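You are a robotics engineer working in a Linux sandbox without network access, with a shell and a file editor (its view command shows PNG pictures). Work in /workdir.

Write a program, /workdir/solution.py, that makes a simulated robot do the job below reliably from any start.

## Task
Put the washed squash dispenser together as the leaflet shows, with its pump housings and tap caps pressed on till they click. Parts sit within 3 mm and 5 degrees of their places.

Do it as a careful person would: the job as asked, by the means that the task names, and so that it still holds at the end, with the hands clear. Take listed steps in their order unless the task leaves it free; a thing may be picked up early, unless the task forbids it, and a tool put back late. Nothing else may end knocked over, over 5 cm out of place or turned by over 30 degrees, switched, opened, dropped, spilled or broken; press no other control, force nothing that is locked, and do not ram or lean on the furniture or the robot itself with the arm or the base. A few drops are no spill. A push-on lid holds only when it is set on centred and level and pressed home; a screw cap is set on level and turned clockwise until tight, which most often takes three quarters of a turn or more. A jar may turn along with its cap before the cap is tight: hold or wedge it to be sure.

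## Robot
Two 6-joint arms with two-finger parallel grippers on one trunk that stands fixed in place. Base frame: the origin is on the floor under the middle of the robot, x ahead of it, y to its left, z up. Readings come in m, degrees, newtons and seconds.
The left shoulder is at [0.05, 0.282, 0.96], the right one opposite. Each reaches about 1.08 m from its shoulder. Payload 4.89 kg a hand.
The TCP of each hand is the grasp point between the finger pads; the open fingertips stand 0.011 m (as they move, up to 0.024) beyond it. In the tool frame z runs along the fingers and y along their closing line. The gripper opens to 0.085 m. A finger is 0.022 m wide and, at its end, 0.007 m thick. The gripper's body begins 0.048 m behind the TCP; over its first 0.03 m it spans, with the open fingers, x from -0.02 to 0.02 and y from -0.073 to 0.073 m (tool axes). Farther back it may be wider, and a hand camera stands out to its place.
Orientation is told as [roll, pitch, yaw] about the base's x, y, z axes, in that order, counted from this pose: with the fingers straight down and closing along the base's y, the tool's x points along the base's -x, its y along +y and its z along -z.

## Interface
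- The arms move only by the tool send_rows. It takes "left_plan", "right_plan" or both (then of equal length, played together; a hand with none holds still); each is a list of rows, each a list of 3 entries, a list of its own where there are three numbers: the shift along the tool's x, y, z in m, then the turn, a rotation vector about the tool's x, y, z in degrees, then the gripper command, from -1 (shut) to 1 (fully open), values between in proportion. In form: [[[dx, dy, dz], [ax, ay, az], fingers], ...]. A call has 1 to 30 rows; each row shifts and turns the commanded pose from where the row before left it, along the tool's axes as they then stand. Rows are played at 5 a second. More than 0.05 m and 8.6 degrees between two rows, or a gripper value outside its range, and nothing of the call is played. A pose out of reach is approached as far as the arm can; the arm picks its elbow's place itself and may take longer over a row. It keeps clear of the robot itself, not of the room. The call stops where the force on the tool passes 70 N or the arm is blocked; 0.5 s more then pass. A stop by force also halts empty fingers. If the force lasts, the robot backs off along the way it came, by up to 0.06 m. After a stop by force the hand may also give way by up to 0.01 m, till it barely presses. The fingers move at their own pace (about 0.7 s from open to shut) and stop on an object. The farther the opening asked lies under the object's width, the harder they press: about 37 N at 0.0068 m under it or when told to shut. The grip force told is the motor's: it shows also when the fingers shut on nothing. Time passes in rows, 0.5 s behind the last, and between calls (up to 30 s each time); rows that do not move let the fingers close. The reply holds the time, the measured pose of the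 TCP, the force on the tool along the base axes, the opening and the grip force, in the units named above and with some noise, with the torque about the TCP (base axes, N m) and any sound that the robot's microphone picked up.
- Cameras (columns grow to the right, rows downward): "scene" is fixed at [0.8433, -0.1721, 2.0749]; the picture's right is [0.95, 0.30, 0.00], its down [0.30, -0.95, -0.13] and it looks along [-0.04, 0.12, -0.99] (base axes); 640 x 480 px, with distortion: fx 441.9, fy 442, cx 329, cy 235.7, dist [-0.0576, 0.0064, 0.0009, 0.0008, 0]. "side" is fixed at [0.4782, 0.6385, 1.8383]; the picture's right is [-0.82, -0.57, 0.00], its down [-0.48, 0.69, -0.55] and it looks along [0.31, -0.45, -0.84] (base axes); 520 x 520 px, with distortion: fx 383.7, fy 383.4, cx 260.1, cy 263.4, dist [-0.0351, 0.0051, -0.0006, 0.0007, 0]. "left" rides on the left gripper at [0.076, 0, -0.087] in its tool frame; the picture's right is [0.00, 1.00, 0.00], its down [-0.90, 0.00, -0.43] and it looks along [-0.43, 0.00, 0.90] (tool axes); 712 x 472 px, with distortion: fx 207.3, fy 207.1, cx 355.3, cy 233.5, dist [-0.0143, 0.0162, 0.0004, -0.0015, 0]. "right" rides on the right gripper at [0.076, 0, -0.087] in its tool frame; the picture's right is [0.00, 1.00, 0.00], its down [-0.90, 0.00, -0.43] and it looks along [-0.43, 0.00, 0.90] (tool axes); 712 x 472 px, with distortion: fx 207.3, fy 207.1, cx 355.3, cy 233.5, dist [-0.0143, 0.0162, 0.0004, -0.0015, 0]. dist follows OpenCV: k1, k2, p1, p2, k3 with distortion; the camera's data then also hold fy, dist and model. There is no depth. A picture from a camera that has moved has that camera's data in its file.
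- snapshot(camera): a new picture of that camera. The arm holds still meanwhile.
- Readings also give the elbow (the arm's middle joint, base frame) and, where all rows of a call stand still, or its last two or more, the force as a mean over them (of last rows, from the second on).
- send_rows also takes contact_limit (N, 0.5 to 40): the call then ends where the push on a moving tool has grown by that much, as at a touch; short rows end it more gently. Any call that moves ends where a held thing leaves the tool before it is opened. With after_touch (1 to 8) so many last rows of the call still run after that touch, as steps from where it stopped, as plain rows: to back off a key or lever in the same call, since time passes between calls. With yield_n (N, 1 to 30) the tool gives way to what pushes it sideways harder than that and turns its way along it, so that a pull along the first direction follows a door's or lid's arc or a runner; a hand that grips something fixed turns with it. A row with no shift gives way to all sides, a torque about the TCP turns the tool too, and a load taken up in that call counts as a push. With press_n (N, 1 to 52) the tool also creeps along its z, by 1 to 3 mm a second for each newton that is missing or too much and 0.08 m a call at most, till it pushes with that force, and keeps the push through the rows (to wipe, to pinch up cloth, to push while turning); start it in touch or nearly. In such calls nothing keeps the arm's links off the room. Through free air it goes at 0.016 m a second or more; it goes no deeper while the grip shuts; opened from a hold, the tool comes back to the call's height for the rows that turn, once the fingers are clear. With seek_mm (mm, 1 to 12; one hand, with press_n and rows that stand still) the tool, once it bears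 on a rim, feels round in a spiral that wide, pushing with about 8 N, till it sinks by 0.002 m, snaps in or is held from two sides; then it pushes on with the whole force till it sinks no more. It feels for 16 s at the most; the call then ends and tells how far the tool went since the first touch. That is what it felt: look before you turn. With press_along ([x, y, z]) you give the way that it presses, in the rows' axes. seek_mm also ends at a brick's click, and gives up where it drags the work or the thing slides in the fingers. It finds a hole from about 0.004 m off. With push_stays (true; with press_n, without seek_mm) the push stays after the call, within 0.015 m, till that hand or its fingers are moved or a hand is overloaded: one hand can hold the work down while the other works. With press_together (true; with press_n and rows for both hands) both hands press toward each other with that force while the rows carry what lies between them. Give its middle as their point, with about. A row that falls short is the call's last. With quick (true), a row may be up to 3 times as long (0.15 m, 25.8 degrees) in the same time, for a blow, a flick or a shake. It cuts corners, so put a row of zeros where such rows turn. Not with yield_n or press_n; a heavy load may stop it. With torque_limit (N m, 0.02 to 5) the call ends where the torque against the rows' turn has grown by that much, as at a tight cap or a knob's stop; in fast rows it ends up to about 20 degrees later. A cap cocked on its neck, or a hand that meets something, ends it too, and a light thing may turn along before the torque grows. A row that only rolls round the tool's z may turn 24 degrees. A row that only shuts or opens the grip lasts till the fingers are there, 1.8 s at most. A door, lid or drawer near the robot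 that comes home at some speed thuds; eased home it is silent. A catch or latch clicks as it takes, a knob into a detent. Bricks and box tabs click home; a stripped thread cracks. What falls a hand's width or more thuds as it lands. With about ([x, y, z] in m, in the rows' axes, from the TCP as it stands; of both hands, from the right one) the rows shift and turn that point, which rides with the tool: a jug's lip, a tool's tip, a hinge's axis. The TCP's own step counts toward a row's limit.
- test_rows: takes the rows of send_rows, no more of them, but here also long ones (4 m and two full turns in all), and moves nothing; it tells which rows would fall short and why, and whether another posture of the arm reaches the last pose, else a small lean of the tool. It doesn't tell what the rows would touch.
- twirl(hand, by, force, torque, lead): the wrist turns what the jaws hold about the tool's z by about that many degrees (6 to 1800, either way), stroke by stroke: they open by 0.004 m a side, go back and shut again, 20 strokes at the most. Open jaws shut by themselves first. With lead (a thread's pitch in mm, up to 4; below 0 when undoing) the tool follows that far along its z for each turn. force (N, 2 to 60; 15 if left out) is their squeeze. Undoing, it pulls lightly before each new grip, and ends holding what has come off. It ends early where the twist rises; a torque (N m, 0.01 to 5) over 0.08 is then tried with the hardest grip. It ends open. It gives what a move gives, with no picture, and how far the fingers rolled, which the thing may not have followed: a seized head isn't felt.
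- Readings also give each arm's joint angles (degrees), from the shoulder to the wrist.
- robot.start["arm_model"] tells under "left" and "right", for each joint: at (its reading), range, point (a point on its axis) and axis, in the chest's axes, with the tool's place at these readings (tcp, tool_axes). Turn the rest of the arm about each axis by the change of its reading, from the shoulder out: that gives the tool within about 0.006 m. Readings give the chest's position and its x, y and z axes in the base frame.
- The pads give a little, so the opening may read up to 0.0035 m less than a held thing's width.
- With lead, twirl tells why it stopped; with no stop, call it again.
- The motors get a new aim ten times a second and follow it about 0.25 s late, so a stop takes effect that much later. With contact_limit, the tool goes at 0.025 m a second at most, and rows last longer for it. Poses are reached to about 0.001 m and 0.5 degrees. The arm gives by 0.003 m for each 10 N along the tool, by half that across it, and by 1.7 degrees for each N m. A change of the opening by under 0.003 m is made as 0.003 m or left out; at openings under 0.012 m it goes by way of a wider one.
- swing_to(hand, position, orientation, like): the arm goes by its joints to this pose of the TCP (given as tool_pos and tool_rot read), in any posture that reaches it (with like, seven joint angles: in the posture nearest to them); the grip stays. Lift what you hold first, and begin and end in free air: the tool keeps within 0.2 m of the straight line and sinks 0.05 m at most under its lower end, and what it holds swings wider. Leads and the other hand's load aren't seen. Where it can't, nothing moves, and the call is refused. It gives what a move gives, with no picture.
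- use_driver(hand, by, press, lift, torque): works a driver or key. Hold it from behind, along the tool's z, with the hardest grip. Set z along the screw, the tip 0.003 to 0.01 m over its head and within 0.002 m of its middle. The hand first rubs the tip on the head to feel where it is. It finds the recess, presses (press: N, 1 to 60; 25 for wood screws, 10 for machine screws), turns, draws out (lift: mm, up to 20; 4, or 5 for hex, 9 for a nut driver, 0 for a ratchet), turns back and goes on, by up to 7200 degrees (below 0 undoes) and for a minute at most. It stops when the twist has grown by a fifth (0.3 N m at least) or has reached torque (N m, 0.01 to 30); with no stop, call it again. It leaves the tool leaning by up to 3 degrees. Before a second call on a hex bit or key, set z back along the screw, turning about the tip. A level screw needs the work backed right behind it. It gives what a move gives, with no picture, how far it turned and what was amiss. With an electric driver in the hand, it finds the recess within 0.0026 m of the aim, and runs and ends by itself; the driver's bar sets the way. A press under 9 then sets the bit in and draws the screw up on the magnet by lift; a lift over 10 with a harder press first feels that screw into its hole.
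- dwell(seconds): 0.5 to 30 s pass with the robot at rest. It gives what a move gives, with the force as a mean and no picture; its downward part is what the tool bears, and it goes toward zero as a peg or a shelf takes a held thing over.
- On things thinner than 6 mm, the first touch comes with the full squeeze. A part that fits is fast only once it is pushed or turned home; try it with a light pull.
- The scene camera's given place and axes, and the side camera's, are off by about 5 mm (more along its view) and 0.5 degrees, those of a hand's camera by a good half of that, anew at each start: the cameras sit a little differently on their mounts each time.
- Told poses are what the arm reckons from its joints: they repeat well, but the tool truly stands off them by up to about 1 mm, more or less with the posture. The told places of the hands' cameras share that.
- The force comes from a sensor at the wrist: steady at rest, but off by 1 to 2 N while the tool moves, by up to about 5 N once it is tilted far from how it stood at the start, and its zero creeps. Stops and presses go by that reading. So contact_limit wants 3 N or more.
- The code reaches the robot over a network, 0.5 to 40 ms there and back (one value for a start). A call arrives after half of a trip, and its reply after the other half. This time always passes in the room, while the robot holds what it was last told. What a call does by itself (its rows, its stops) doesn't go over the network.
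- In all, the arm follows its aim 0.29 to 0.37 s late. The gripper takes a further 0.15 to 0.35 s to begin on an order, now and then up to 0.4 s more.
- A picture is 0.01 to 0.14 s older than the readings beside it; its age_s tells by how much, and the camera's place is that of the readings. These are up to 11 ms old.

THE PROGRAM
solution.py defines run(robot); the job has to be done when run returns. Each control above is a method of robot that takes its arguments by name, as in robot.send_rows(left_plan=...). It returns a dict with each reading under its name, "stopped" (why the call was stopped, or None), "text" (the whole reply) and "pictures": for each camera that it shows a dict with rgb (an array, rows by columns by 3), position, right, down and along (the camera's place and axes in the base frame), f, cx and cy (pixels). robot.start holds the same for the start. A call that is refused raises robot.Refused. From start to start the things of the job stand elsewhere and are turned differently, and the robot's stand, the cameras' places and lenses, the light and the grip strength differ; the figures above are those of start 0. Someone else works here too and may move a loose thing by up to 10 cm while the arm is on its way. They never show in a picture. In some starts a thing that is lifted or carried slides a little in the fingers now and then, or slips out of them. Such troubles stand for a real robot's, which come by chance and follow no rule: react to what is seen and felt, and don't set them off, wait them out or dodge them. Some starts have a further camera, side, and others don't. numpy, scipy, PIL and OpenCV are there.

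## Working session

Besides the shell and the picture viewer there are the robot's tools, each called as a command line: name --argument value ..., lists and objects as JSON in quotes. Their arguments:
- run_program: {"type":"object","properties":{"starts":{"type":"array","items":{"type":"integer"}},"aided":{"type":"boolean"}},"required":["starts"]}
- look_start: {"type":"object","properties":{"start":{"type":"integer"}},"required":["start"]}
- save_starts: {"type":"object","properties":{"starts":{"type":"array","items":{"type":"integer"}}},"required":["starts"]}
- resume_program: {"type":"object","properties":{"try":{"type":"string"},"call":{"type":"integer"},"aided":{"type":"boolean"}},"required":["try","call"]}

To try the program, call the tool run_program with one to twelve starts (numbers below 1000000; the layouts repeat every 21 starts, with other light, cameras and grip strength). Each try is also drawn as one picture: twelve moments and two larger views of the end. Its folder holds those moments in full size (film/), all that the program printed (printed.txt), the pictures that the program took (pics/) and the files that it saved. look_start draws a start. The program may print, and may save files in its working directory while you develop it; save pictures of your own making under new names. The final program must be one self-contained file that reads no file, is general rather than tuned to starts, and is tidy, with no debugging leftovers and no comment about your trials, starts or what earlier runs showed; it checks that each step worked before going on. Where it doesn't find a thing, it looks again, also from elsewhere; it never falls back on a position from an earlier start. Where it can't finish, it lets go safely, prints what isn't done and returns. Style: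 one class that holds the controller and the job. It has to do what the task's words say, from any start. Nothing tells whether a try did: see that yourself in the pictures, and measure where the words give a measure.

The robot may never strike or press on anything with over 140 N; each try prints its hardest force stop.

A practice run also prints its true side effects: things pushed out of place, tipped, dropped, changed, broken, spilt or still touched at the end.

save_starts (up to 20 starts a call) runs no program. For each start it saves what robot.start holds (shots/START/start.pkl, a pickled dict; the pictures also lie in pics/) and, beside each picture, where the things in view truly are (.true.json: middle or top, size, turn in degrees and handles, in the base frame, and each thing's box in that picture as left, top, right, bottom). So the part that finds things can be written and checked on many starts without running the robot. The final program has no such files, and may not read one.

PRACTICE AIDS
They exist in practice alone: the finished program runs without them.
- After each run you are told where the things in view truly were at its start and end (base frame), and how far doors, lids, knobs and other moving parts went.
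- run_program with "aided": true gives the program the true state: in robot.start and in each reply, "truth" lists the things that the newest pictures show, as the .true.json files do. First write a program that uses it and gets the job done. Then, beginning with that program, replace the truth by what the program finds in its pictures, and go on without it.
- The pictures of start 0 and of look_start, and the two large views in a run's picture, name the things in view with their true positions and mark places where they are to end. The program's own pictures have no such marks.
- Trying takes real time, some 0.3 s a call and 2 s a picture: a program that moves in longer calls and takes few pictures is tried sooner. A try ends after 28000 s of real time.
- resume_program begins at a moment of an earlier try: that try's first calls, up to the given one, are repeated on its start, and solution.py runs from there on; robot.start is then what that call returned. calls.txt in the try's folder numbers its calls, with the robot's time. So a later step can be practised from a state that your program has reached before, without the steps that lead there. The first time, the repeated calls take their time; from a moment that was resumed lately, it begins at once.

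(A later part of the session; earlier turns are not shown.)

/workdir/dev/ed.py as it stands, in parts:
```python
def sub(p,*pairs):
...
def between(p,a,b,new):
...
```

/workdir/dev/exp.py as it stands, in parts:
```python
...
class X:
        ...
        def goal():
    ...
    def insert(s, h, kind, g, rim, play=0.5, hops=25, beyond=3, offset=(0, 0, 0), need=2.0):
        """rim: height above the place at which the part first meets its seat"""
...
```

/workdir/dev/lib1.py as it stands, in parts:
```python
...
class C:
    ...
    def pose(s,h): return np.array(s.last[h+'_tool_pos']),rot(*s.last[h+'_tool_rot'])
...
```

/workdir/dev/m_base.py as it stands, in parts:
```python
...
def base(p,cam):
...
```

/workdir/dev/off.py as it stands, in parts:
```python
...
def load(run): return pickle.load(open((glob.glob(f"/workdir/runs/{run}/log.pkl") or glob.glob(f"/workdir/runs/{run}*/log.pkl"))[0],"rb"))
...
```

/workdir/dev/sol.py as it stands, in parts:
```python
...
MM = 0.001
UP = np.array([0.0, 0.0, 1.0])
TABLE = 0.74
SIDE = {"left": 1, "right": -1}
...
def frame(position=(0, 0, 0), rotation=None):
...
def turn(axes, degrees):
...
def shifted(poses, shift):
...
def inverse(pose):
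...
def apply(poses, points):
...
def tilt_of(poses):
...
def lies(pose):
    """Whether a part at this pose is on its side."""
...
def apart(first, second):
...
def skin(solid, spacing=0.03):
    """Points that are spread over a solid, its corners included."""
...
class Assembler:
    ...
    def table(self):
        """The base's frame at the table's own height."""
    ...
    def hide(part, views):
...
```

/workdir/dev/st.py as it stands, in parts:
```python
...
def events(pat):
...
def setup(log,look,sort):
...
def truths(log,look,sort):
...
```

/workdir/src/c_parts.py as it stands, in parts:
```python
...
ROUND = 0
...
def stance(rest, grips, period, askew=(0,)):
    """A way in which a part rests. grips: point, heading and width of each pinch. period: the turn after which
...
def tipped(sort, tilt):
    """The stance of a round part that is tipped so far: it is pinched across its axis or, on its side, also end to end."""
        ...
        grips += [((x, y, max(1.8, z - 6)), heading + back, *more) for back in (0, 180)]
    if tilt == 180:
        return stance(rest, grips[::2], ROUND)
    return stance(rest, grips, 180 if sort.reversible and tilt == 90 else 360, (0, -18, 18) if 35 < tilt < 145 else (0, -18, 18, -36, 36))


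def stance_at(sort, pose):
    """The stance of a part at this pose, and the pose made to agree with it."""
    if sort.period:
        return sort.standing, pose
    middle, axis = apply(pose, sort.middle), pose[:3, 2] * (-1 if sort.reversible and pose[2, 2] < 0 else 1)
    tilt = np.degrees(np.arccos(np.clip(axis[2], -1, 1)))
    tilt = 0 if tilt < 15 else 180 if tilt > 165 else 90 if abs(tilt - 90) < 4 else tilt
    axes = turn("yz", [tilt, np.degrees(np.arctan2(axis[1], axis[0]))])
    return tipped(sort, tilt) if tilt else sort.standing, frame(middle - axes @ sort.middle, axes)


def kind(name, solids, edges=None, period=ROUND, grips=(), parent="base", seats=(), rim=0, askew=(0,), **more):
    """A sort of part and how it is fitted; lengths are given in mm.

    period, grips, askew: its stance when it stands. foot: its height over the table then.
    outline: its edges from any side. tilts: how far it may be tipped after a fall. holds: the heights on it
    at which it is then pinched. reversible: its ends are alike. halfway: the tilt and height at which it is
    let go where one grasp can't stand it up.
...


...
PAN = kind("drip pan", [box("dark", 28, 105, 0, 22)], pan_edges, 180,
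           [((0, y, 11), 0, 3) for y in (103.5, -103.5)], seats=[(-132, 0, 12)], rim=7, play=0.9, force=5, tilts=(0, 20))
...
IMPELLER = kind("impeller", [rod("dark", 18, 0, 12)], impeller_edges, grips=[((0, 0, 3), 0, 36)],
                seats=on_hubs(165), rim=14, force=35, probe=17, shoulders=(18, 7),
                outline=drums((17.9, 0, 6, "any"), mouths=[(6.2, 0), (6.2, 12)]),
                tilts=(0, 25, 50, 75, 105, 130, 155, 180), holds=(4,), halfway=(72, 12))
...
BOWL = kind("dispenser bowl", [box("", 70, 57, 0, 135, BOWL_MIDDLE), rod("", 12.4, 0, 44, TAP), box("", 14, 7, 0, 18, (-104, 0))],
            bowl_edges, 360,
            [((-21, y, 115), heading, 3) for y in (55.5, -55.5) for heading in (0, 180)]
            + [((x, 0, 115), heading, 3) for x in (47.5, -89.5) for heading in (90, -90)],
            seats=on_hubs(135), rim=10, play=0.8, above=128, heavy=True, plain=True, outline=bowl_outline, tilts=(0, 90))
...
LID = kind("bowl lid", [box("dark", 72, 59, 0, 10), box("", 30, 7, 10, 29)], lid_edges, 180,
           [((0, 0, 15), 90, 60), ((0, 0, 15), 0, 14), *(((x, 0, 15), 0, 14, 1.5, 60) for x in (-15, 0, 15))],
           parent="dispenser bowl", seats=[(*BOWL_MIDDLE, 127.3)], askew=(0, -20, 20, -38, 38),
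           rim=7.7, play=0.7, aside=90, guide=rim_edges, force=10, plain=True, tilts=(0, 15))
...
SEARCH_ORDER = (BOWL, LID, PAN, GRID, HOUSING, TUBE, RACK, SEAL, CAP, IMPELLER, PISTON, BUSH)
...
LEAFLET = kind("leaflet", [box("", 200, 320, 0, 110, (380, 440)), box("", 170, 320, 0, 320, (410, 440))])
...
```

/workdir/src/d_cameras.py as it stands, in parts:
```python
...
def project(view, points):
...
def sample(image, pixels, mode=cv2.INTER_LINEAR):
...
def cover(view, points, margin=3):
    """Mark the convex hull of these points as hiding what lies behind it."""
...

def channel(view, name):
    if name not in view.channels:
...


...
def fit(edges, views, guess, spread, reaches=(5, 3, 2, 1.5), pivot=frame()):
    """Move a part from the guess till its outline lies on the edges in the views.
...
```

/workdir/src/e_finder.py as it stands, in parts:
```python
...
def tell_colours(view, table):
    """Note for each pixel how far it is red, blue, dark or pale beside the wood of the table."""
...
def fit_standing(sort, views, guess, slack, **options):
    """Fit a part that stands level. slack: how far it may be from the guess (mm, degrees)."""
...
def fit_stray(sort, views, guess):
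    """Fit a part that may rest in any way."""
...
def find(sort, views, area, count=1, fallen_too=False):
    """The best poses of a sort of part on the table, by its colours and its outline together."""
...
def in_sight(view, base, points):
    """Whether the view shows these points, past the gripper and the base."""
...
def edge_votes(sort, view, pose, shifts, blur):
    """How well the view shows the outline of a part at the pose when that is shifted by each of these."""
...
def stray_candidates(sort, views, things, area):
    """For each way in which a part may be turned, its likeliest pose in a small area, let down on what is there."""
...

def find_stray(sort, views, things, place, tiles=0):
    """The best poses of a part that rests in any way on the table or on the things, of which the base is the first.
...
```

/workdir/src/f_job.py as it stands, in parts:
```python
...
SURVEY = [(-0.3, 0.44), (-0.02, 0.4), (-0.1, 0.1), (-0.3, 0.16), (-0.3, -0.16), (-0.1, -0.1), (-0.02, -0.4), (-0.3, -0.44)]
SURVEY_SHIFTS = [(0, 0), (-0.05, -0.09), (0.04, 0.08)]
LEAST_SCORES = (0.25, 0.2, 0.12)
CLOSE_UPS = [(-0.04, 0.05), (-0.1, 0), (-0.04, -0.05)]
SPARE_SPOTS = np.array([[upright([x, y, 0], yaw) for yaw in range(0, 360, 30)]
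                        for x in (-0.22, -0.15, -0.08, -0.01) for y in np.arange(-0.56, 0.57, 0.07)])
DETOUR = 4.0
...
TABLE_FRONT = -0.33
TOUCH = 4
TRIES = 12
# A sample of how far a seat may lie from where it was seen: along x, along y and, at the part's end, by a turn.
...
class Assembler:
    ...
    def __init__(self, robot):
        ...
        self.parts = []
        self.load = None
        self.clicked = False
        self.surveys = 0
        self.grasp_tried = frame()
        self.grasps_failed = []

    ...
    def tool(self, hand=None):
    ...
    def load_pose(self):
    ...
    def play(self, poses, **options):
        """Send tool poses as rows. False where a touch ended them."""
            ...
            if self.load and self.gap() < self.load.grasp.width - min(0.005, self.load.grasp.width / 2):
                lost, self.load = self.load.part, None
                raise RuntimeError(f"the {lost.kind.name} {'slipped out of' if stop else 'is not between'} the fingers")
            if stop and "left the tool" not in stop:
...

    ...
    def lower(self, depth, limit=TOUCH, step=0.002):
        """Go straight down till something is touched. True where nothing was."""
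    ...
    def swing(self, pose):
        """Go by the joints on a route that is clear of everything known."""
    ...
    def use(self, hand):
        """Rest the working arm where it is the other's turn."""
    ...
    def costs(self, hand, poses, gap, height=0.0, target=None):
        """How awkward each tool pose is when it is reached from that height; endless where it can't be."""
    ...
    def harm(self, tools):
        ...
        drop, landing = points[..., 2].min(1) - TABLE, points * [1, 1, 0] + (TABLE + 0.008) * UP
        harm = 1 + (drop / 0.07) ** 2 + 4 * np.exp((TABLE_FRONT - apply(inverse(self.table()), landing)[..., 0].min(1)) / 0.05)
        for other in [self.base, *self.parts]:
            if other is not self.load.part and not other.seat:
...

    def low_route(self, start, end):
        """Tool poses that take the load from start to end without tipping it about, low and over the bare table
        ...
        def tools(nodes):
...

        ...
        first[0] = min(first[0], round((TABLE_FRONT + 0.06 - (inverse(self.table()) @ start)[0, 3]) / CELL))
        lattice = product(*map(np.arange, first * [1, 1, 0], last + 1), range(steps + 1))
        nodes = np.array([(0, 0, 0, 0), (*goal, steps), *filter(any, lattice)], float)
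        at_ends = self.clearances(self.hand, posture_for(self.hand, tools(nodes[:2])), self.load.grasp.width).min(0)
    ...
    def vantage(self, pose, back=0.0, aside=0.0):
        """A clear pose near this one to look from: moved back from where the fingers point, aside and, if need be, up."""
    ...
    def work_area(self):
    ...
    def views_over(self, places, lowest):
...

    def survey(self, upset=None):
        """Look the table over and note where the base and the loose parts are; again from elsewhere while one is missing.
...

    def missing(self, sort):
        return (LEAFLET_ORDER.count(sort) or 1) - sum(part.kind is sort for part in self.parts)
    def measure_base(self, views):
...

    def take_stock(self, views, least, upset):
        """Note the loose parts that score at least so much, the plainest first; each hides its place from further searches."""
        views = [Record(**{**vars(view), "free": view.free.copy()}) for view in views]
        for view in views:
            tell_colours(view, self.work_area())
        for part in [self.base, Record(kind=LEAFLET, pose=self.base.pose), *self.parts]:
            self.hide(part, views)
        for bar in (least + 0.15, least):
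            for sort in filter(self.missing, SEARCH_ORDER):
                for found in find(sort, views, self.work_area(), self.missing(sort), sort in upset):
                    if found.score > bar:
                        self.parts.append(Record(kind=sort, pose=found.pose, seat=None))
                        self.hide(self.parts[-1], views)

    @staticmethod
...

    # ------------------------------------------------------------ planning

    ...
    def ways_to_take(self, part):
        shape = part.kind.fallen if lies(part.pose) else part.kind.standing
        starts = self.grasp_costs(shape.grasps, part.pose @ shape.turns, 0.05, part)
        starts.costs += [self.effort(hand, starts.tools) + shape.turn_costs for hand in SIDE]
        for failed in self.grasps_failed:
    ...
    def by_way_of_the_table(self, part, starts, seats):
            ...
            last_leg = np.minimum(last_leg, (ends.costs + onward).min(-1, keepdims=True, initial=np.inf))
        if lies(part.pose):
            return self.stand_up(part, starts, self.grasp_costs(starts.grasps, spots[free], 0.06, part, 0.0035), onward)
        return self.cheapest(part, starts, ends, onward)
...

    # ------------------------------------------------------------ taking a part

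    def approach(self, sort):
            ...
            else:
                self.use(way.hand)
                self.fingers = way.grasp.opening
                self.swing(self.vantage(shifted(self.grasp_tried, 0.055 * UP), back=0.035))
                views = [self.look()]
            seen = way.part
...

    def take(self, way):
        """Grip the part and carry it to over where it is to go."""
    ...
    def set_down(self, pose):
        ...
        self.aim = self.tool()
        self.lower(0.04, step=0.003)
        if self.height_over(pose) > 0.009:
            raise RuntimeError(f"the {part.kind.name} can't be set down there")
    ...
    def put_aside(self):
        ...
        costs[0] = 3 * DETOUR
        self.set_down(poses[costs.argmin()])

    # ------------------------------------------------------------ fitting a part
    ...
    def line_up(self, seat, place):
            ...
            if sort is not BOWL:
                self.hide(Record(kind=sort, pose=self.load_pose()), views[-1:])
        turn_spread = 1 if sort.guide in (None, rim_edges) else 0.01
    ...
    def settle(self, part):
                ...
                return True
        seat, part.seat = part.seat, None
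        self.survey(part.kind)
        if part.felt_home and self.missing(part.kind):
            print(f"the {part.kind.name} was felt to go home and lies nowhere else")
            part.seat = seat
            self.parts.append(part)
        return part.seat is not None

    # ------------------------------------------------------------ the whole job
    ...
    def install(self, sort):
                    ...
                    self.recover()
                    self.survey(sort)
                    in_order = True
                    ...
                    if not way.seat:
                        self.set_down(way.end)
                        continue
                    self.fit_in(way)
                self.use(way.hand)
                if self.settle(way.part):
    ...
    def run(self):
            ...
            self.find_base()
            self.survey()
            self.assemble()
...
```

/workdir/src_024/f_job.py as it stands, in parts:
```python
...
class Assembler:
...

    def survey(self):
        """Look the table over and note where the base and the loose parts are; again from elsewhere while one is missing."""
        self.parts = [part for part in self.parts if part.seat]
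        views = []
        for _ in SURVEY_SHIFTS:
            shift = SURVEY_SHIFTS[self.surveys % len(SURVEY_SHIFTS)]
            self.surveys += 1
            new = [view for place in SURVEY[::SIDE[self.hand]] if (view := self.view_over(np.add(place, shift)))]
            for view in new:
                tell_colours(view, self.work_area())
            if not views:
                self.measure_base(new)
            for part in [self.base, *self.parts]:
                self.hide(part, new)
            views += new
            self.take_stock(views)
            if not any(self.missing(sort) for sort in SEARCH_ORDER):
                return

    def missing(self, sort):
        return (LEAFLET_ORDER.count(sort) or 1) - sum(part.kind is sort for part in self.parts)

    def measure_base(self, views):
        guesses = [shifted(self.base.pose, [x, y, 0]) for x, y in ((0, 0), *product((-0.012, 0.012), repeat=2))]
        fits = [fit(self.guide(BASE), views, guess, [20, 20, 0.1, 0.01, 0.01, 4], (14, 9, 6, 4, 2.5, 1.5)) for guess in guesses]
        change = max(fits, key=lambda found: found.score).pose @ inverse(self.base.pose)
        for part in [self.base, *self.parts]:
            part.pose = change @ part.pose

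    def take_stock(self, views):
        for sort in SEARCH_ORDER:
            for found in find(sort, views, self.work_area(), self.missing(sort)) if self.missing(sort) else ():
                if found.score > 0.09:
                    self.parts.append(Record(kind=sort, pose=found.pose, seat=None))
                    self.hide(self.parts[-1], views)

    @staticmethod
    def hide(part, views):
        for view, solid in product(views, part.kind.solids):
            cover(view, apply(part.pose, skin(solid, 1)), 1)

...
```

```bash
cd /workdir && cat src/z_debug.py; cat dev/resume.py dev/off.py dev/ed.py dev/st.py; cat /tmp/t1.py
```

```text
# ================================================================ development only
import pickle, time, traceback
np.set_printoptions(precision=1, suppress=True, linewidth=200)
LOG, LINES, BRIEF, DROP, TROUBLE = [], [], [], {}, []
_find, _fit, _print = find, fit, print


def note(*a):
    LINES.append(' '.join(str(x) for x in a))


def print(*a):
    note('PRINT', *a)
    if 'on purpose' not in str(a): _print(*a)
    TROUBLE.append(str(a))
    if DROP and sum('to be seen' in l or 'no hand' in l for l in TROUBLE) > 0: TROUBLE.clear(); raise KeyError('hopeless')


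def show(pose):
    return f"{pose[:3,3]/MM} {Rotation.from_matrix(pose[:3,:3]).as_euler('xyz',degrees=True)}".replace('  ', ' ').replace('  ', ' ')


def find(sort, views, area, count=1, *a, **k):
    found = _find(sort, views, area, count, *a, **k)
    note('   find', sort.name, ' '.join(f"{f.score:.2f}@{f.pose[0,3]/MM:.0f},{f.pose[1,3]/MM:.0f},{yaw_of(f.pose):.0f}" + (f",tilt{tilt_of(f.pose):.0f}" if tilt_of(f.pose) > 5 else '') for f in found))
    return found


def fit(edges, views, guess, *a, **k):
    found = _fit(edges, views, guess, *a, **k)
    caller = traceback.extract_stack()[-2].name
    if caller == 'fit_standing': caller = traceback.extract_stack()[-3].name
    if caller == '<genexpr>':
        caller = traceback.extract_stack()[-3].name
        if caller in ('sits', 'measure_load'): LINES[-1] += f' |{found.score:.2f}' + (' ' + show(inverse(traceback.sys._getframe(2).f_locals['part'].pose) @ found.pose) if caller == 'sits' else '')
    elif caller not in ('find', '<listcomp>', 'take_stock', 'measure_base'):
        note(f'   fit {caller} {found.score:.2f}/{found.count} d', show(inverse(guess) @ found.pose))
    return found


class Spy:
    def __init__(self, robot):
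        self.robot, self.start, self.Refused, self.calls = robot, robot.start, robot.Refused, 0

    def snapshot(self, **k):
        self.calls += 1
        self.shot = self.robot.snapshot(**k)
        return self.shot

    def send_rows(self, **k):
        self.calls += 1
        reply = self.robot.send_rows(**k)
        extra = [l for l in reply['text'].split('\n') if not l.startswith(('left_', 'right_', 'left j', 'right j', 'stops so', 'clock', 'chest', 'done'))
                 and 'as much as was asked' not in l]
        if extra: note(f'   TEXT #{self.calls}', [e[:170] for e in extra])
        return reply


class Debug(Assembler):
    def look(self, camera=None):
        view = Assembler.look(self, camera)
        if camera: return view
        o = self.robot.shot
        self.truth = o.get('truth')
        pic = dict(o['pictures'][self.hand]); pic['rgb'] = cv2.imencode('.png', np.asarray(pic['rgb']))[1]
        tag = '/'.join(f.name for f in traceback.extract_stack()[-6:-1] if f.name != '<listcomp>')
        LOG.append(dict(tag=tag, hand=self.hand, pic=pic, tool=self.tool(), mounts=self.mounts, mount=self.mounts[self.hand], gap=self.gap(), truth=self.truth, call=self.robot.calls,
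                        base=self.base and self.base.pose, clock=self.reply['clock'], parts=[(p.kind.name, p.pose, bool(p.seat)) for p in self.parts],
                        load=self.load and (self.load.part.kind.name, self.load.held)))
        if 'survey' not in tag: note(f'   look {len(LOG)-1}', self.tell(self.load.part.kind, self.tool() @ self.load.held) if self.load else '')
        odd = [f"{t['name']} {np.array(t['centre'])/MM} tilt {t['tilt']} yaw {t['yaw']}" for t in self.truth or [] if t['tilt'] > 8]
        if odd and odd != getattr(self, 'odd', 0): note('   TILTED', len(LOG) - 1, odd)
        self.odd = odd or getattr(self, 'odd', 0)
        return view

    def tell(self, sort, pose):
        near = [t for t in self.truth or [] if t['name'] == sort.name]
        if not near: return ''
        mid = apply(pose, [-0.045 * (sort is BOWL), 0, 0])
        t = min(near, key=lambda t: np.hypot(*(t['centre'][:2] - mid[:2])))
        d = np.r_[t['centre'][:2], t['foot_top_z'][0]] - mid
        yaw = (t['yaw'] + 90 - yaw_of(pose) + 90) % 180 - 90 if sort.period else 0
        return f"truth-est {np.round(d / MM)} tilt {t['tilt']} yaw {yaw:.0f}"

    def plan(self, sort):
        t = time.time()
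        way = Assembler.plan(self, sort)
        a, b = way.start @ way.grasp.tool, way.end @ way.grasp.tool
        text = (f"{sort.name} {way.hand} cost {way.cost:.1f} lean {180-tilt_of(a):.0f} w{way.grasp.width/MM:.0f} from {a[:3,3]/MM} roll {posture_for(way.hand,a)[5]:.0f} "
                f"to {b[:3,3]/MM} roll {posture_for(way.hand,b)[5]:.0f} {'' if way.seat else 'SETDOWN'} {time.time()-t:.1f}s")
        note(f"== #{self.robot.calls} t={self.reply['clock']:.0f}", text)
        return way

    def off(self, goal):
        return '' if goal is None else ((self.load_pose() if self.load else self.tool()) - goal)[:3, 3] / MM

    def grip(self, gap):
        Assembler.grip(self, gap)
        if not gap: note(f"   grip {self.gap()/MM:.1f} {self.reply[self.hand+'_grip_force']}N")

    def lower(self, depth, *a, **k):
        f0 = self.force()
        r = Assembler.lower(self, depth, *a, **k)
        goal = traceback.sys._getframe(1).f_locals.get('goal')
        note(f'   lower #{self.robot.calls}', 'free' if r else 'touch', self.off(goal), 'F', self.force() - f0)
        return r

    def low_route(self, start, end):
        t = time.time()
        self.planned = Assembler.low_route(self, start, end)
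        note(f'   route {len(self.planned)} rows {time.time()-t:.1f}s')
        return self.planned

    def play(self, poses, **options):
        if poses is getattr(self, 'planned', None) and not getattr(self, 'just', False) and RNG.random() < DROP.get(self.load.part.kind.name.split()[-1], DROP.get('all', 0)):
            n, sort, self.just = RNG.integers(max(1, len(poses) - 2)), self.load.part.kind, True
            Assembler.play(self, poses[:n])
            note('   DROP', sort.name, n, 'of', len(poses), show(inverse(self.table()) @ self.load_pose()), 'look', len(LOG))
            self.fingers, self.load = self.load.grasp.width + 0.02, None
            Assembler.play(self, poses[n:n + 5] or [self.aim])
            BRIEF.append('D')
            raise RuntimeError(f'dropped {sort.name} on purpose')
        try:
            return Assembler.play(self, poses, **options)
        except RuntimeError as e:
            if 'slipped' in str(e) and self.carried: note('   SLIP', show(inverse(self.table()) @ self.tool()), 'look', len(LOG), traceback.extract_stack()[-2].name, traceback.extract_stack()[-3].name); BRIEF.append('S')
            raise

    carried = True

    def install(self, sort):
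        self.just = False
        TROUBLE.clear()
        try:
            Assembler.install(self, sort)
        except KeyError:
            BRIEF.append('HOPELESS-' + sort.name.split()[-1]); note('HOPELESS', sort.name, 'look', len(LOG))
            if sort in (PAN, HOUSING, BOWL): raise
            self.recover()
            seat = self.free_seats(sort)[0]
            loose = [p for p in self.parts if p.kind is sort and not p.seat]
            if not self.missing(sort): self.parts = [p for p in self.parts if p is not min(loose, key=lambda p: self.ways_to_take(p).costs.min() * -1)]
            self.parts.append(Record(kind=sort, pose=seat.parent.pose @ seat.place, seat=seat))

    def approach(self, sort):
        way = Assembler.approach(self, sort)
        if lies(way.start): BRIEF.append('L')
        return way

    def feel_in(self, goal, *a):
        n = len(LINES)
        r = Assembler.feel_in(self, goal, *a)
        hops = sum('lower' in l for l in LINES[n:])
        BRIEF.append(self.load.part.kind.name.split()[-1][:4] + (str(hops) if hops != 1 else '') + ('!' if r is None else ''))
        return r

    def press(self, free, force, done, *a):
        n = self.robot.calls
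        r = Assembler.press(self, free, force, done, *a)
        goal = traceback.sys._getframe(1).f_locals.get('goal')
        if self.robot.calls > n: note('   press', traceback.extract_stack()[-2].name, r, self.robot.calls - n, 'steps', self.off(goal), 'F', self.force() - free)
        return r

    def sits(self, part):
        r = Assembler.sits(self, part)
        note('   placed', part.kind.name, r, self.tell(part.kind, part.pose))
        if not r: BRIEF.append('?')
        return r


STATE = None


def restored(robot):
    job = Debug.__new__(Debug)
    job.robot, job.reply = Spy(robot), robot.start
    job.robot.calls = STATE['call']
    job.mounts, job.hand, job.clicked, job.surveys = STATE['mounts'], STATE['hand'], False, 1
    job.aim, job.fingers, job.grasp_tried, job.grasps_failed = job.tool(), min(job.gap(), OPEN), frame(), []
    kinds = {sort.name: sort for sort in SEARCH_ORDER}
    job.base, job.load = Record(kind=BASE, pose=STATE['base'], seat=None), None
    job.parts = [Record(kind=kinds[name], pose=pose, seat=None) for name, pose, seated in STATE['parts']]
    for sort in dict.fromkeys(id(s) for s in LEAFLET_ORDER):
        for part, (_, _, seated) in zip(job.parts, STATE['parts']):
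            if seated and id(part.kind) == sort:
                part.seat = min(job.free_seats(part.kind), key=lambda seat: apart(seat.parent.pose @ seat.place, part.pose))
    if STATE['load']:
        name, held = STATE['load']
        sort = kinds[name]
        part = [p for p in job.parts if p.kind is sort and not p.seat][0]
        tools = [(apart(t @ g.tool, inverse(held)) + angle_between(t @ g.tool, inverse(held)) / 1000, i) for i, g in enumerate(sort.grasps) for t in sort.turns]
        job.load, job.fingers = Record(part=part, grasp=sort.grasps[min(tools)[1]], held=held, origin=part.pose), 0
    return job


def way_for_load(job):
    part = job.load.part
    here = job.tool() @ job.load.held
    seat = min(job.free_seats(part.kind), key=lambda seat: apart(seat.parent.pose @ seat.place, here))
    end = min(seat.parent.pose @ seat.place @ part.kind.turns, key=lambda pose: angle_between(pose, here))
    return Record(part=part, seat=seat, end=end, grasp=job.load.grasp, hand=job.hand)


def experiment(job):
    if job.load:
        way = way_for_load(job)
        job.fit_in(way)
        job.settle(way.part)
    job.assemble()


def run(robot):
    global RNG
    RNG = np.random.default_rng(int(np.asarray(robot.start['pictures']['scene']['rgb']).sum()) if 'scene' in robot.start.get('pictures', {}) else 0)
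    job = restored(robot) if STATE else Debug(Spy(robot))
    t = time.time()
    try:
        experiment(job) if STATE else job.run()
    except Exception:
        note(traceback.format_exc()); _print(traceback.format_exc()[-300:])
    finally:
        _print(' '.join(BRIEF), f'{time.time()-t:.0f}s')
        pickle.dump(LOG, open('log.pkl', 'wb'))
        open('notes.txt', 'w').write('\n'.join(LINES) + '\n')
"""resume.py RUN LOOK [codefile]: builds solution.py that starts with the state logged at that look; prints the call to resume at."""
import sys,pickle,base64,subprocess,glob,os
run,i=sys.argv[1],int(sys.argv[2])
d=[p for p in glob.glob(f'/workdir/runs/{run}*') if os.path.basename(p)==run] or glob.glob(f'/workdir/runs/{run}*')
log=pickle.load(open(d[0]+'/log.pkl','rb')); k=log[i]
state=dict(mounts={**k.get('mounts',{}),**{e['hand']:e['mount'] for e in log}},hand=k['hand'],base=k['base'],parts=k['parts'],load=k['load'],call=k['call']-1)
subprocess.run('/workdir/build.sh',check=True)
code=open(sys.argv[3]).read() if len(sys.argv)>3 else ''
open('/workdir/solution.py','a').write(f"\nimport base64\nSTATE = pickle.loads(base64.b64decode({base64.b64encode(pickle.dumps(state))!r}))\n"+code)
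print(os.path.basename(d[0]),'call',k['call']-1,k['tag'],k['load'] and k['load'][0])
import sys,pickle,glob,time
sys.path.insert(0,'/workdir/dev')
import sol
from sol import *
from mont import mont
np.set_printoptions(precision=1,suppress=True,linewidth=200)
def load(run): return pickle.load(open((glob.glob(f"/workdir/runs/{run}/log.pkl") or glob.glob(f"/workdir/runs/{run}*/log.pkl"))[0],"rb"))
def view(k,mask=True):
    p=dict(k['pic']); p['rgb']=cv2.imdecode(p['rgb'],1)
    v=make_view(p,k['tool']@k['mount'])
    if mask:
        for b in hand_blocks(k['gap']): cover(v,apply(k['tool'],b),1)
    return v
def show(pose): return f"{pose[:3,3]/MM} {Rotation.from_matrix(pose[:3,:3]).as_euler('xyz',degrees=True)}"
def blank(base):
    j=Assembler.__new__(Assembler); j.base=Record(kind=BASE,pose=base.copy(),seat=None); j.parts=[]; j.load=None; j.surveys=0; j.hand='left'; j.grasps_failed=[]
    return j
def draw(v,edges,pose,s=3,box=None,gamma=0.7):
    pts=[project(v,apply(pose,e[0]*MM)) for e in edges(apply(inverse(pose),v.pose[:3,3])/MM) if len(e[0])]
    P=np.vstack(pts)
    x0,y0=np.maximum(P.min(0)-15,0).astype(int); x1,y1=np.minimum(P.max(0)+15,v.rgb.shape[1::-1]).astype(int)
    if box: x0,y0,x1,y1=box
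    im=cv2.resize(v.rgb[y0:y1,x0:x1,::-1],None,fx=s,fy=s,interpolation=cv2.INTER_CUBIC)
    im=(255*(im/255.)**gamma).astype(np.uint8)
    fr=sample(v.free,P,cv2.INTER_NEAREST)
    for p,f in zip(P,fr): cv2.circle(im,(int((p[0]-x0+.5)*s),int((p[1]-y0+.5)*s)),1,(0,255,0) if f else (255,0,255),-1)
    return im
def surveys(pattern):
    for d in sorted(glob.glob(f'/workdir/runs/{pattern}/log.pkl')):
        log=pickle.load(open(d,'rb')); group=[]
        for i,k in enumerate(log+[dict(tag='')]):
            if 'survey' in k['tag'] and len(group)<8: group.append(i)
            elif group:
                yield d.split('/')[-2],log,group; group=[i] if 'survey' in k['tag'] else []
KINDS={s.name:s for s in SEARCH_ORDER}
def logs(pattern):
    for d in sorted(glob.glob(f'/workdir/runs/{pattern}/log.pkl')): yield d.split('/')[-2],pickle.load(open(d,'rb'))
def sit_views(pattern):
    for run,log in logs(pattern):
        last=None
        for i,k in enumerate(log):
            if k['load']: last=k
            if 'sits' in k['tag'] and i+1<len(log) and 'sits' in log[i+1]['tag'] and not k.get('done'):
                log[i+1]['done']=1; name=last['load'][0]; mid=(k['tool'][:3,3]+log[i+1]['tool'][:3,3])/2
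                pose=min([p for n,p,s in k['parts'] if s and n==name],key=lambda p:np.hypot(*(p-last['tool']@last['load'][1])[:2,3]))
                t=[t for t in k['truth'] or [] if t['name']==name]
                t=min(t,key=lambda t:np.hypot(*(t['centre'][:2]-pose[:2,3]))) if t else None
                if t and np.hypot(*(t['centre'][:2]-pose[:2,3]))>0.06: t=None
                yield run,i,KINDS[name],pose,[view(k),view(log[i+1])],t
def sheet(ims,n,size=300):
    out=[]
    for im in ims:
        s=size/max(im.shape[:2]); im=cv2.resize(im,None,fx=s,fy=s,interpolation=cv2.INTER_AREA); c=np.zeros((size,size,3),np.uint8); c[:im.shape[0],:im.shape[1]]=im[:size,:size]; out.append(c)
    out+=[out[0]*0]*(-len(out)%n)
    cv2.imwrite('/tmp/m.png',np.vstack([np.hstack(out[i:i+n]) for i in range(0,len(out),n)]))
def hand_views(pattern):
    """run, index, kind, grasp, view, pose as gripped (first estimate), truth, number of the look since the grip"""
    for run,log in logs(pattern):
        n=0
        for i,k in enumerate(log):
            if not k['load']: continue
            name,held=k['load']; sort=KINDS[name]
            if 'take' in k['tag'].split('/'): n,held0=0,held
            else: n+=1
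            g=min(sort.grasps,key=lambda g:apart(g.tool,inverse(held0))+angle_between(g.tool,inverse(held0))/1000)
            pose=k['tool']@held0; mid=apply(pose,[-0.045*(sort is BOWL),0,0])
            t=[t for t in k['truth'] or [] if t['name']==name and np.linalg.norm(np.array(t['centre'])-mid)<0.08]
            yield run,i,sort,g,view(k),pose,(t[0] if t else None),n
def job_at(log,i):
    """an Assembler with the state logged at look i (no robot)"""
    k=log[i]; j=blank(k['base']); j.hand=k['hand']; j.base.seat=None; j.clicked=False; j.surveys=1
    j.parts=[Record(kind=KINDS[n],pose=p,seat=None) for n,p,s in k['parts']]
    for sort in dict.fromkeys(id(s) for s in LEAFLET_ORDER):
        for part,(_,_,seated) in zip(j.parts,k['parts']):
            if seated and id(part.kind)==sort: part.seat=min(j.free_seats(part.kind),key=lambda seat:apart(seat.parent.pose@seat.place,part.pose))
    j.reply={}
    for h in SIDE:
        tool=k['tool'] if h==j.hand else frame([0.42,0.3*SIDE[h],1.02],FINGERS_DOWN)
        j.reply.update({h+'_tool_pos':tool[:3,3],h+'_tool_rot':Rotation.from_matrix(tool[:3,:3]@FINGERS_DOWN).as_euler('xyz',degrees=True),h+'_finger_gap':k['gap']})
    j.fingers=k['gap']; j.aim=k['tool']
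    if k['load']:
        sort=KINDS[k['load'][0]]; held=k['load'][1]
        g=min(sort.grasps,key=lambda g:apart(g.tool,inverse(held))+angle_between(g.tool,inverse(held))/1000)
        j.load=Record(part=[p for p in j.parts if p.kind is sort and not p.seat][0],grasp=g,held=held); j.fingers=0
    return j
def sub(p,*pairs):
    s=open(p).read()
    for a,b in zip(pairs[::2],pairs[1::2]):
        assert s.count(a)==1,(p,s.count(a),a)
        s=s.replace(a,b)
    open(p,'w').write(s)
def between(p,a,b,new):
    s=open(p).read(); i=s.index(a); j=s.index(b,i) if b else len(s)
    open(p,'w').write(s[:i]+new+s[j:])
"""wide stray search on logged drops"""
import sys,re; sys.path.insert(0,'/workdir/dev')
from off import *
def events(pat):
    for d in sorted(glob.glob(f'/workdir/runs/{pat}*/notes.txt')):
        run=d.split('/')[-2]; L=open(d).read().split('\n'); log=load(run)
        for n,l in enumerate(L):
            if not re.match(r'   (DROP|SLIP) ',l): continue
            look=int(re.search(r'look (\d+)',l).group(1))
            name=log[look-1]['load'][0] if log[look-1]['load'] else [x for x in L[:n] if x.startswith('==')][-1].split(' ',3)[3].split(' left')[0].split(' right')[0]
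            yield run,log,look,KINDS[name],np.array([float(x) for x in re.search(r'\[(.*?)\]',l).group(1).split()])*MM
def setup(log,look,sort):
    j=job_at(log,look-1); lost=j.load.part if j.load else None
    if j.load: 
        loose=[p for p in j.parts if p.kind is sort and not p.seat]
        tr=[t for k in log[look:look+8] for t in k['truth'] or [] if t['name']==sort.name]
        lost=max(loose,key=lambda p:min([np.hypot(*(t['centre'][:2]-p.pose[:2,3])) for t in tr] or [0]))
    j.load=None; j.parts=[p for p in j.parts if p is not lost]
    things=[j.base]+[p for p in j.parts if sort is LID or 'bowl' not in p.kind.parent and p.kind is not BOWL]
    return j,things
def truths(log,look,sort):
    return {tuple(np.round(np.array(t['centre'])/0.004)):t for k in log[look:look+8] for t in k['truth'] or [] if t['name']==sort.name}.values()
def say(j,sort,f,ts):
    m=apply(f.pose,sort.middle); t=min(ts,key=lambda t:np.linalg.norm(t['centre']-m)) if ts else None
    return f"{f.score:.2f}/{getattr(f,'votes',0):.2f} {np.round(apply(inverse(j.table()),m)/MM).astype(int)} t{tilt_of(f.pose):.0f}"+(f" (err {np.linalg.norm(t['centre']-m)/MM:.0f} t{t['tilt']})" if t else '')
if __name__=='__main__':
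    want=[tuple(map(int,a.split(':'))) for a in sys.argv[1:]]
    for run,log,look,sort,pos in events('027'):
        if want and (int(run[9:]),look) not in want: continue
        j,things=setup(log,look,sort); t=time.time()
        views=[view(k) for k in log[look:look+8]]
        found=find_stray(sort,views,things,pos[:2],1)
        print(run[9:],look,sort.name.split()[-1],f'{time.time()-t:.0f}s',re.sub(' +',' ',' | '.join(say(j,sort,f,list(truths(log,look,sort))) for f in found[:3])),flush=True)
import sys; sys.path.insert(0,'/workdir/dev')
from st import *
def vanes(views,pose):
    angles=np.linspace(0,2*np.pi,96,endpoint=False); res=[]
    for z in (11.5,):
        pts=np.array([[(r*np.cos(a),r*np.sin(a),z) for a in angles] for r in (10.5,12.5,14.5)])*MM
        tot=0
        for v in views:
            px=project(v,apply(pose,pts.reshape(-1,3))).reshape(3,96,2)
            if not sample(v.free,px,cv2.INTER_NEAREST).all(): continue
            prof=np.log(sample(channel(v,'light'),px,cv2.INTER_CUBIC).mean(0)+5)
            s=np.abs(np.fft.rfft(prof))/48
            res.append((np.linalg.norm(v.pose[:3,3]-pose[:3,3]),90-tilt_of(frame())-np.degrees(np.arccos((v.pose[2,3]-pose[2,3])/np.linalg.norm(v.pose[:3,3]-pose[:3,3]))),np.hypot(s[8],s[16]),np.sqrt(np.mean(s[[5,6,10,11,12,13,14,19,20]]**2))))
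    return res
out={0:[],1:[]}
for run,log in logs('02[67]_*'):
    for i,k in enumerate(log):
        if 'approach' not in k['tag'] and 'survey' not in k['tag']: continue
        for t in k['truth'] or []:
            if t['name']=='impeller' and t['centre'][2]<0.75 and (t['tilt']<2 or t['tilt']>178):
                cam=(k['tool']@k['mount'])[:3,3]; d=np.linalg.norm(cam-t['centre'])
                if d<0.27 and (cam[2]-t['centre'][2])/d>0.8:
                    v=view(k); inv=t['tilt']>90
                    g=fit(IMPELLER.edges,[v],frame(np.r_[t['centre'][:2],TABLE+0.006*inv]),[2,2,.1,.01,.01,.01]).pose; g[2,3]=TABLE
                    out[int(inv)]+=[(run[9:],i,*r) for r in vanes([v],g)]
for inv in (0,1):
    a=np.array([x[2:] for x in out[inv]]); print('inverted' if inv else 'upright',len(a))
    print(' amp%',np.percentile(a[:,2]*100,[0,2,10,50,90,100]),' ratio',np.percentile(a[:,2]/a[:,3],[0,2,10,50,90,100]))
print([(x[0],x[1],round(x[2],2),round(x[3]),round(x[4]*100,1),round(x[4]/x[5],1)) for x in sorted(out[0],key=lambda x:x[4]/x[5])[:8]])
print([(x[0],x[1],round(x[2],2),round(x[3]),round(x[4]*100,1),round(x[4]/x[5],1)) for x in out[1]])
```

```bash
cd /workdir && cat > /tmp/e1.py <<'EOF'
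import sys; sys.path.insert(0,'/workdir/dev')
from ed import *
E='/workdir/src/e_finder.py'; C='/workdir/src/c_parts.py'; D='/workdir/src/d_cameras.py'
between(C,'def stance_at(','def kind(','''def stance_at(sort, pose):
    """The stance of a part at this pose, and the pose turned about the part's axis to agree with it."""
    if sort.period:
        return sort.standing, pose
    middle, axis = apply(pose, sort.middle), pose[:3, 2] * (-1 if sort.reversible and pose[2, 2] < 0 else 1)
    tilt = np.degrees(np.arccos(np.clip(axis[2], -1, 1)))
    axes = turn("yz", [tilt, np.degrees(np.arctan2(axis[1], axis[0]))])
    shape = sort.standing if tilt < 15 else tipped(sort, 180 if tilt > 165 else 90 if abs(tilt - 90) < 4 else tilt)
    return shape, frame(middle - axes @ sort.middle, axes)


def stands(part):
    """Whether a part stands level on the table."""
    return tilt_of(part.pose) < 1 and part.pose[2, 3] < TABLE + part.kind.foot + 0.003


''')
sub(C,'''    if tilt == 180:
        return stance(rest, grips[::2], ROUND)
''','''    if tilt == 180:
        return stance(rest, grips, ROUND)
''')
sub(D,'def channel(view, name):','''def hide(things, views):
    for thing, view in product(things, views):
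        for solid in thing.kind.solids:
            cover(view, apply(thing.pose, skin(solid, 1)), 1)


def without(things, views):
    """Copies of the views in which these things are hidden."""
    views = [Record(**{**vars(view), "free": view.free.copy(), "channels": {}}) for view in views]
    hide(things, views)
    return views


def channel(view, name):''')
between(E,'def find_stray(',None,'''def vanes_agree(views, pose):
    """Whether close views of an impeller at this pose show eight vanes on its upper face, or none on the lower one."""
    angles, verdicts = np.linspace(0, 2 * np.pi, 96, endpoint=False), []
    for view in views:
        eye = apply(inverse(pose), view.pose[:3, 3])
        rings = [np.c_[radius * np.cos(angles), radius * np.sin(angles), np.full(96, 11.5 * (eye[2] > 0))] for radius in (10.5, 12.5, 14.5)]
        pixels = project(view, apply(pose, np.array(rings) * MM))
        if np.linalg.norm(eye) < min(0.28, abs(eye[2]) / 0.8) and sample(view.free, pixels, cv2.INTER_NEAREST).all():
            waves = np.abs(np.fft.rfft(np.log(sample(channel(view, "light"), pixels, cv2.INTER_CUBIC).mean(0) + 5))) / 48
            verdicts.append((np.hypot(waves[8], waves[16]) > max(0.012, 1.8 * waves[[5, 6, 10, 11, 12, 13, 14, 19, 20]].mean())) == (eye[2] > 0))
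    return 2 * sum(verdicts) >= len(verdicts)


def refined(sort, views, guess):
    """A candidate fitted to the views: as it is, or tipped and raised where that fits clearly better."""
    level = fit(sort.outline, views, guess, [4, 4, 0.01, 0.01, 0.01, 4], (8, 5, 3, 2, 1.5), inverse(guess) @ frame(apply(guess, sort.middle)))
    free = fit_stray(sort, views, guess)
    found = level if level.score > free.score - 0.1 else free
    found.votes = np.mean([edge_votes(sort, view, found.pose, np.zeros((1, 3)), 0.7) for view in views] or [0])
    found.level = found is level
    if sort is IMPELLER and not vanes_agree(views, found.pose):
        found.score = 0
    return found


def find_stray(sort, views, things, place, tiles=0):
    """The best poses of a part that rests in any way on the table or on the things, of which the base is the first.
    It is sought at a place in the base's frame and so many tiles round it."""
    half, found = 0.035 + sort.bulk / 4, []
    for shift in product(range(-tiles, tiles + 1), repeat=2):
        middle = apply(things[0].pose, [*(place + 2 * half * np.array(shift)), 0])
        area = Record(pose=frame([*middle[:2], TABLE], things[0].pose[:3, :3]), half=(half, half))
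        found += sorted(stray_candidates(sort, views, things, area), key=lambda each: -each.score)[:12 if tiles else 30]
    out = []
    for each in sorted(found, key=lambda each: -each.score)[:50]:
        out.append(refined(sort, [view for view in views if in_sight(view, things[0], apply(each.pose, [sort.middle]))], each.pose))
        out[-1].coarse = each.score
    return out
''')
EOF
python3 /tmp/e1.py && ./build.sh && cat > dev/st2.py <<'EOF'
"""wide stray search on all logged drops -> pickles of all refined candidates"""
import sys; sys.path.insert(0,'/workdir/dev')
from st import *
part=int(sys.argv[1]); res=[]
want=[tuple(map(int,a.split(':'))) for a in sys.argv[2:]]
for n,(run,log,look,sort,pos) in enumerate(events('027')):
    if want and (int(run[9:]),look) not in want: continue
    if not want and n%2!=part: continue
    if sort in (BOWL,PAN): continue
    try:
        j,things=setup(log,look,sort); t=time.time()
        views=without([p for p in j.parts if not p.seat or p.kind is sort],[view(k) for k in log[look:look+8]])
        found=find_stray(sort,views,things,pos[:2],1)
    except Exception as e:
        print(run,look,'ERR',e); continue
    ts=list(truths(log,look,sort))
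    res.append((run[9:],look,sort.name,time.time()-t,[(f.score,f.votes,f.coarse,f.level,f.pose) for f in found],ts,j.table()))
    pickle.dump(res,open(f'/tmp/st2_{part}.pkl','wb'))
EOF
(OMP_NUM_THREADS=1 OPENBLAS_NUM_THREADS=1 python3 dev/st2.py 0 > /tmp/st2_0.txt 2>&1 &) ; (OMP_NUM_THREADS=1 OPENBLAS_NUM_THREADS=1 python3 dev/st2.py 1 > /tmp/st2_1.txt 2>&1 &); sleep 60; cat /tmp/st2_*.txt; ls -la /tmp/st2_*.pkl
```

```text
-rw-r--r-- 1 agent agent 45937 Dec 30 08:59 /tmp/st2_0.pkl
-rw-r--r-- 1 agent agent 34523 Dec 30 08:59 /tmp/st2_1.pkl
```

```bash
cd /workdir && cat > /tmp/e2.py <<'EOF'
import sys; sys.path.insert(0,'/workdir/dev')
from ed import *
F='/workdir/src/f_job.py'
sub(F,'for x in (-0.22, -0.15, -0.08, -0.01) for y','for x in (-0.22, -0.15, -0.08, -0.01, 0.06) for y',
'''        self.load = None
        self.clicked = False
''','''        self.load = None
        self.handled = None
        self.clicked = False
''',
'''                lost, self.load = self.load.part, None
                raise''','''                lost, pose, self.load = self.load.part, self.load_pose(), None
                lost.pose = lost.pose if lost.seat else pose
                raise''',
'''        harm = 1 + (drop / 0.07) ** 2 + 4 * np.exp((TABLE_FRONT - apply(inverse(self.table()), landing)[..., 0].min(1)) / 0.05)
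''','''        to_edge = apply(inverse(self.table()), landing)[..., 0].min(1) - TABLE_FRONT
        harm = (1 + (drop / 0.07) ** 2) * (1 + 4 * np.exp(-to_edge / 0.07))
''',
'''        lattice = product(*map(np.arange, first * [1, 1, 0], last + 1), range(steps + 1))
''','''        first[2] = min(0, np.ceil(goal[2]))
        lattice = product(*map(np.arange, first, last + 1), range(steps + 1))
''')
between(F,'    def survey(self','    def missing(self','''    def survey(self):
        """Look the table over and note where the base and the loose parts are; again from elsewhere while one is missing.

        The part last handled may rest in any way, and at last any other may have fallen over."""
        def as_before(part):
            return any(other.kind is part.kind and apart(other.pose, part.pose) < 0.006 for other in before)

        lost, views = self.handled, []
        before = [part for part in self.parts if part is not lost]
        sure = [part for part in self.parts if part.seat or part is not lost and not stands(part)]
        for tiles, least in enumerate(LEAST_SCORES, 1):
            self.parts = sure.copy()
            shift = SURVEY_SHIFTS[self.surveys % len(SURVEY_SHIFTS)]
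            self.surveys += 1
            views += self.views_over(np.add(SURVEY[::SIDE[self.hand]], shift), 0.28)
            self.measure_base(views)
            self.take_stock(views, least, SEARCH_ORDER if least == LEAST_SCORES[-1] else [lost and lost.kind])
            for part in self.parts[len(sure):] if lost else ():
                if part.kind.edges and not as_before(part) and self.examine(part):
                    sure.append(part)
            if lost and self.missing(lost.kind):
                sure += self.seek(lost, views, tiles)
            if not any(self.missing(sort) for sort in SEARCH_ORDER):
                return

    def strays(self, part, views, tiles=0):
        """The likely poses of a part near its last known place, in whatever way it rests there."""
        others = [other for other in self.parts if other is not part]
        views = without([other for other in others if not other.seat or other.kind is part.kind], views)
        things = [other for other in others if part.kind is LID or BOWL.name not in (other.kind.name, other.kind.parent)]
        return find_stray(part.kind, views, [self.base, *things], self.middle_of(part)[:2], tiles)

    def middle_of(self, part):
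        return apply(inverse(self.table()) @ part.pose, part.kind.middle)

    def examine(self, part):
        """Look closely at a loose part from three sides and note how it rests. Where it isn't there, it is struck off."""
        middle = self.middle_of(part)
        best = self.strays(part, self.views_over(middle[:2] + CLOSE_UPS, middle[2] + part.kind.bulk + 0.075))[0]
        if best.score > PLAIN_FIND:
            part.pose = best.pose
        else:
            self.parts = [other for other in self.parts if other is not part]
        return best.score > PLAIN_FIND

    def seek(self, lost, views, tiles):
        """Search round the place where a part was lost and examine what looks like it. Gives a list of what was found."""
        for found in self.strays(lost, views, tiles)[:3]:
            self.parts.append(Record(kind=lost.kind, pose=found.pose, seat=None))
            if self.examine(self.parts[-1]):
                return self.parts[-1:]
        return []

''')
sub(F,'TOUCH = 4\n','PLAIN_FIND = 0.55\nTOUCH = 4\n','TRIES = 12','TRIES = 16')
between(F,'    def take_stock(self','    # ------------------------------------------------------------ planning','''    def take_stock(self, views, least, upset):
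        """Note the loose parts that score at least so much, the plainest first; each hides its place from further searches."""
        views = without([], views)
        for view in views:
            tell_colours(view, self.work_area())
        hide([self.base, Record(kind=LEAFLET, pose=self.base.pose), *self.parts], views)
        for bar in (least + 0.15, least):
            for sort in filter(self.missing, SEARCH_ORDER):
                for found in find(sort, views, self.work_area(), self.missing(sort), any(sort is other for other in upset)):
                    if found.score > bar:
                        self.parts.append(Record(kind=sort, pose=found.pose, seat=None))
                        hide(self.parts[-1:], views)

''')
sub(F,'self.hide(Record(kind=sort, pose=self.load_pose()), views[-1:])','hide([Record(kind=sort, pose=self.load_pose())], views[-1:])',
'''        shape = part.kind.fallen if lies(part.pose) else part.kind.standing
        starts = self.grasp_costs(shape.grasps, part.pose @ shape.turns, 0.05, part)
''','''        shape, pose = stance_at(part.kind, part.pose)
        starts = self.grasp_costs(shape.grasps, pose @ shape.turns, 0.05, part)
''')
between(F,'        if lies(part.pose):\n            return self.stand_up','    # ------------------------------------------------------------ taking a part','''        return self.cheapest(part, starts, ends, onward) if stands(part) else self.stand_up(part, starts, spots[free], onward)

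    def stand_up(self, part, starts, spots, onward):
        """The first leg for a stray part: to stand it on one of the spots, or else to take it halfway there."""
        way = self.cheapest(part, starts, self.grasp_costs(starts.grasps, spots, 0.06, part, 0.0035), onward)
        if way.cost > 4 * DETOUR and part.kind.holds:
            tilt, height = part.kind.halfway
            halfway = tipped(part.kind, tilt)
            laid, free = self.free_spots(part, shifted(halfway.rest, height * MM * UP))
            last_leg = (self.grasp_costs(halfway.grasps, spots, 0.06, part, 0.0035).costs + onward).min(-1, keepdims=True, initial=np.inf)
            onward = (self.grasp_costs(halfway.grasps, laid[free], 0.06, part).costs + last_leg).min((0, 1)) + 2 * DETOUR
            ways = [way, self.cheapest(part, starts, self.grasp_costs(starts.grasps, laid[free], 0.06, part), onward)]
            way = min(ways, key=lambda way: way.cost)
        return way

    def make_room(self, part):
        """The plan for taking away the loose neighbour that stands most in the way to a part."""
        def grasps_without(other):
            self.parts = [each for each in everything if each is not other]
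            count = np.isfinite(self.ways_to_take(part).costs).sum()
            self.parts = everything
            return count

        everything = self.parts
        near = [other for other in everything if other is not part and other.kind.grasps and not other.seat
                and stands(other) and apart(other.pose, part.pose) < 0.3]
        for other in sorted(near, key=grasps_without, reverse=True)[:2]:
            spots, free = self.free_spots(other)
            ends = self.grasp_costs(other.kind.grasps, spots[free], 0.06, other)
            way = self.cheapest(other, self.ways_to_take(other), ends, 60 * np.clip(0.35 - apart(ends.poses, part.pose), 0, 1))
            if np.isfinite(way.cost) and grasps_without(other) > grasps_without(None):
                return way
        return Record(cost=np.inf)

    def plan(self, sort):
        """Which part to take next, with which hand and grasp, and where to. One that has fallen comes first."""
        if self.missing(sort):
            raise RuntimeError(f"the {sort.name} is not to be seen")
        seats, loose = self.free_seats(sort), [part for part in self.parts if part.kind is sort and not part.seat]
        loose = [(part, self.ways_to_take(part)) for part in [part for part in loose if not stands(part)] or loose]
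        ends = [self.grasp_costs(sort.grasps, seat.parent.pose @ seat.place @ sort.turns, sort.above, lift=0.004) for seat in seats]
        ways = [self.cheapest(part, start, end, 4 * apart(part.pose, end.poses[0]) ** 2, seat)
                for part, start in loose if stands(part) for seat, end in zip(seats, ends)]
        if all(way.cost > 3 * DETOUR for way in ways):
            ways += [self.by_way_of_the_table(part, start, ends) for part, start in loose]
        if all(np.isinf(way.cost) for way in ways):
            ways += [self.make_room(part) for part, _ in loose]
        best = min(ways, key=lambda way: way.cost)
        if np.isinf(best.cost):
            raise RuntimeError(f"no hand gets the {sort.name} to its place")
        return best

''')
between(F,'    def approach(self','    def take(self','''    def approach(self, sort):
        """Go over the next part and see that it is where it was. Gives the plan for it."""
        seen = None
        for _ in range(4):
            way = self.plan(sort)
            self.handled, self.grasp_tried = way.part, way.start @ way.grasp.tool
            if way.part is seen and (way.hand == self.hand or not stands(seen)):
                return way
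            seen = way.part
            if not (self.look_before(way) if stands(seen) else self.examine(seen)):
                raise RuntimeError(f"the {seen.kind.name} isn't where it was")
        return self.plan(sort)

    def look_before(self, way):
        """Measure a standing part from over the place where it is to be gripped. False where it isn't there."""
        part = way.part
        self.use(way.hand)
        self.fingers = way.grasp.opening
        self.swing(self.vantage(shifted(self.grasp_tried, 0.055 * UP), back=0.035))
        found = fit_standing(part.kind, [self.look()], part.pose, 3, reaches=(8, 5, 3, 2, 1.5))
        there = found.score >= 0.55 and apart(found.pose, part.pose) <= 0.01
        part.pose = found.pose if there else part.pose
        return there

''')
sub(F,'''        self.use(way.hand)
        self.fingers = way.grasp.opening
        self.swing(shifted(tool, 0.04 * UP))
''','''        self.handled = way.part
        self.use(way.hand)
        self.fingers = way.grasp.opening
        self.swing(shifted(tool, 0.04 * UP))
''',
'''        self.lower(0.04, step=0.003)
''','''        self.lower(0.04 if tilt_of(pose) < 1 else 0.03, step=0.003)
''',
'''        self.set_down(poses[costs.argmin()])
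''','''        self.play(self.low_route(self.tool(), shifted(tools[costs.argmin()], 0.04 * UP)))
        self.set_down(poses[costs.argmin()])
''',
'''        seat, part.seat = part.seat, None
        self.survey(part.kind)
        if part.felt_home and self.missing(part.kind):
            print(f"the {part.kind.name} was felt to go home and lies nowhere else")
            part.seat = seat
            self.parts.append(part)
        return part.seat is not None
''','''        seat, part.seat = part.seat, None
        self.survey()
        elsewhere = [other for other in self.parts if np.linalg.norm(self.middle_of(other) - self.middle_of(part)) > 0.004]
        if part.felt_home and (self.missing(part.kind) or len(elsewhere) < len(self.parts)):
            print(f"the {part.kind.name} was felt to go home and lies nowhere else")
            part.seat, self.parts = seat, [other for other in elsewhere if other.kind is part.kind] + [part]
        return part.seat is not None
''',
'self.survey(sort)','self.survey()',
'''                        self.set_down(way.end)
                        continue
''','''                        self.set_down(way.end)
                        in_order = self.examine(way.part)
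                        continue
''')
EOF
python3 /tmp/e2.py; cat /tmp/st2_*.txt; ls -la /tmp/st2_*.pkl; pgrep -f st2.py
```

```text
-rw-r--r-- 1 agent agent 68934 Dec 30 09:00 /tmp/st2_0.pkl
-rw-r--r-- 1 agent agent 57627 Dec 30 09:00 /tmp/st2_1.pkl
8975
8977
```

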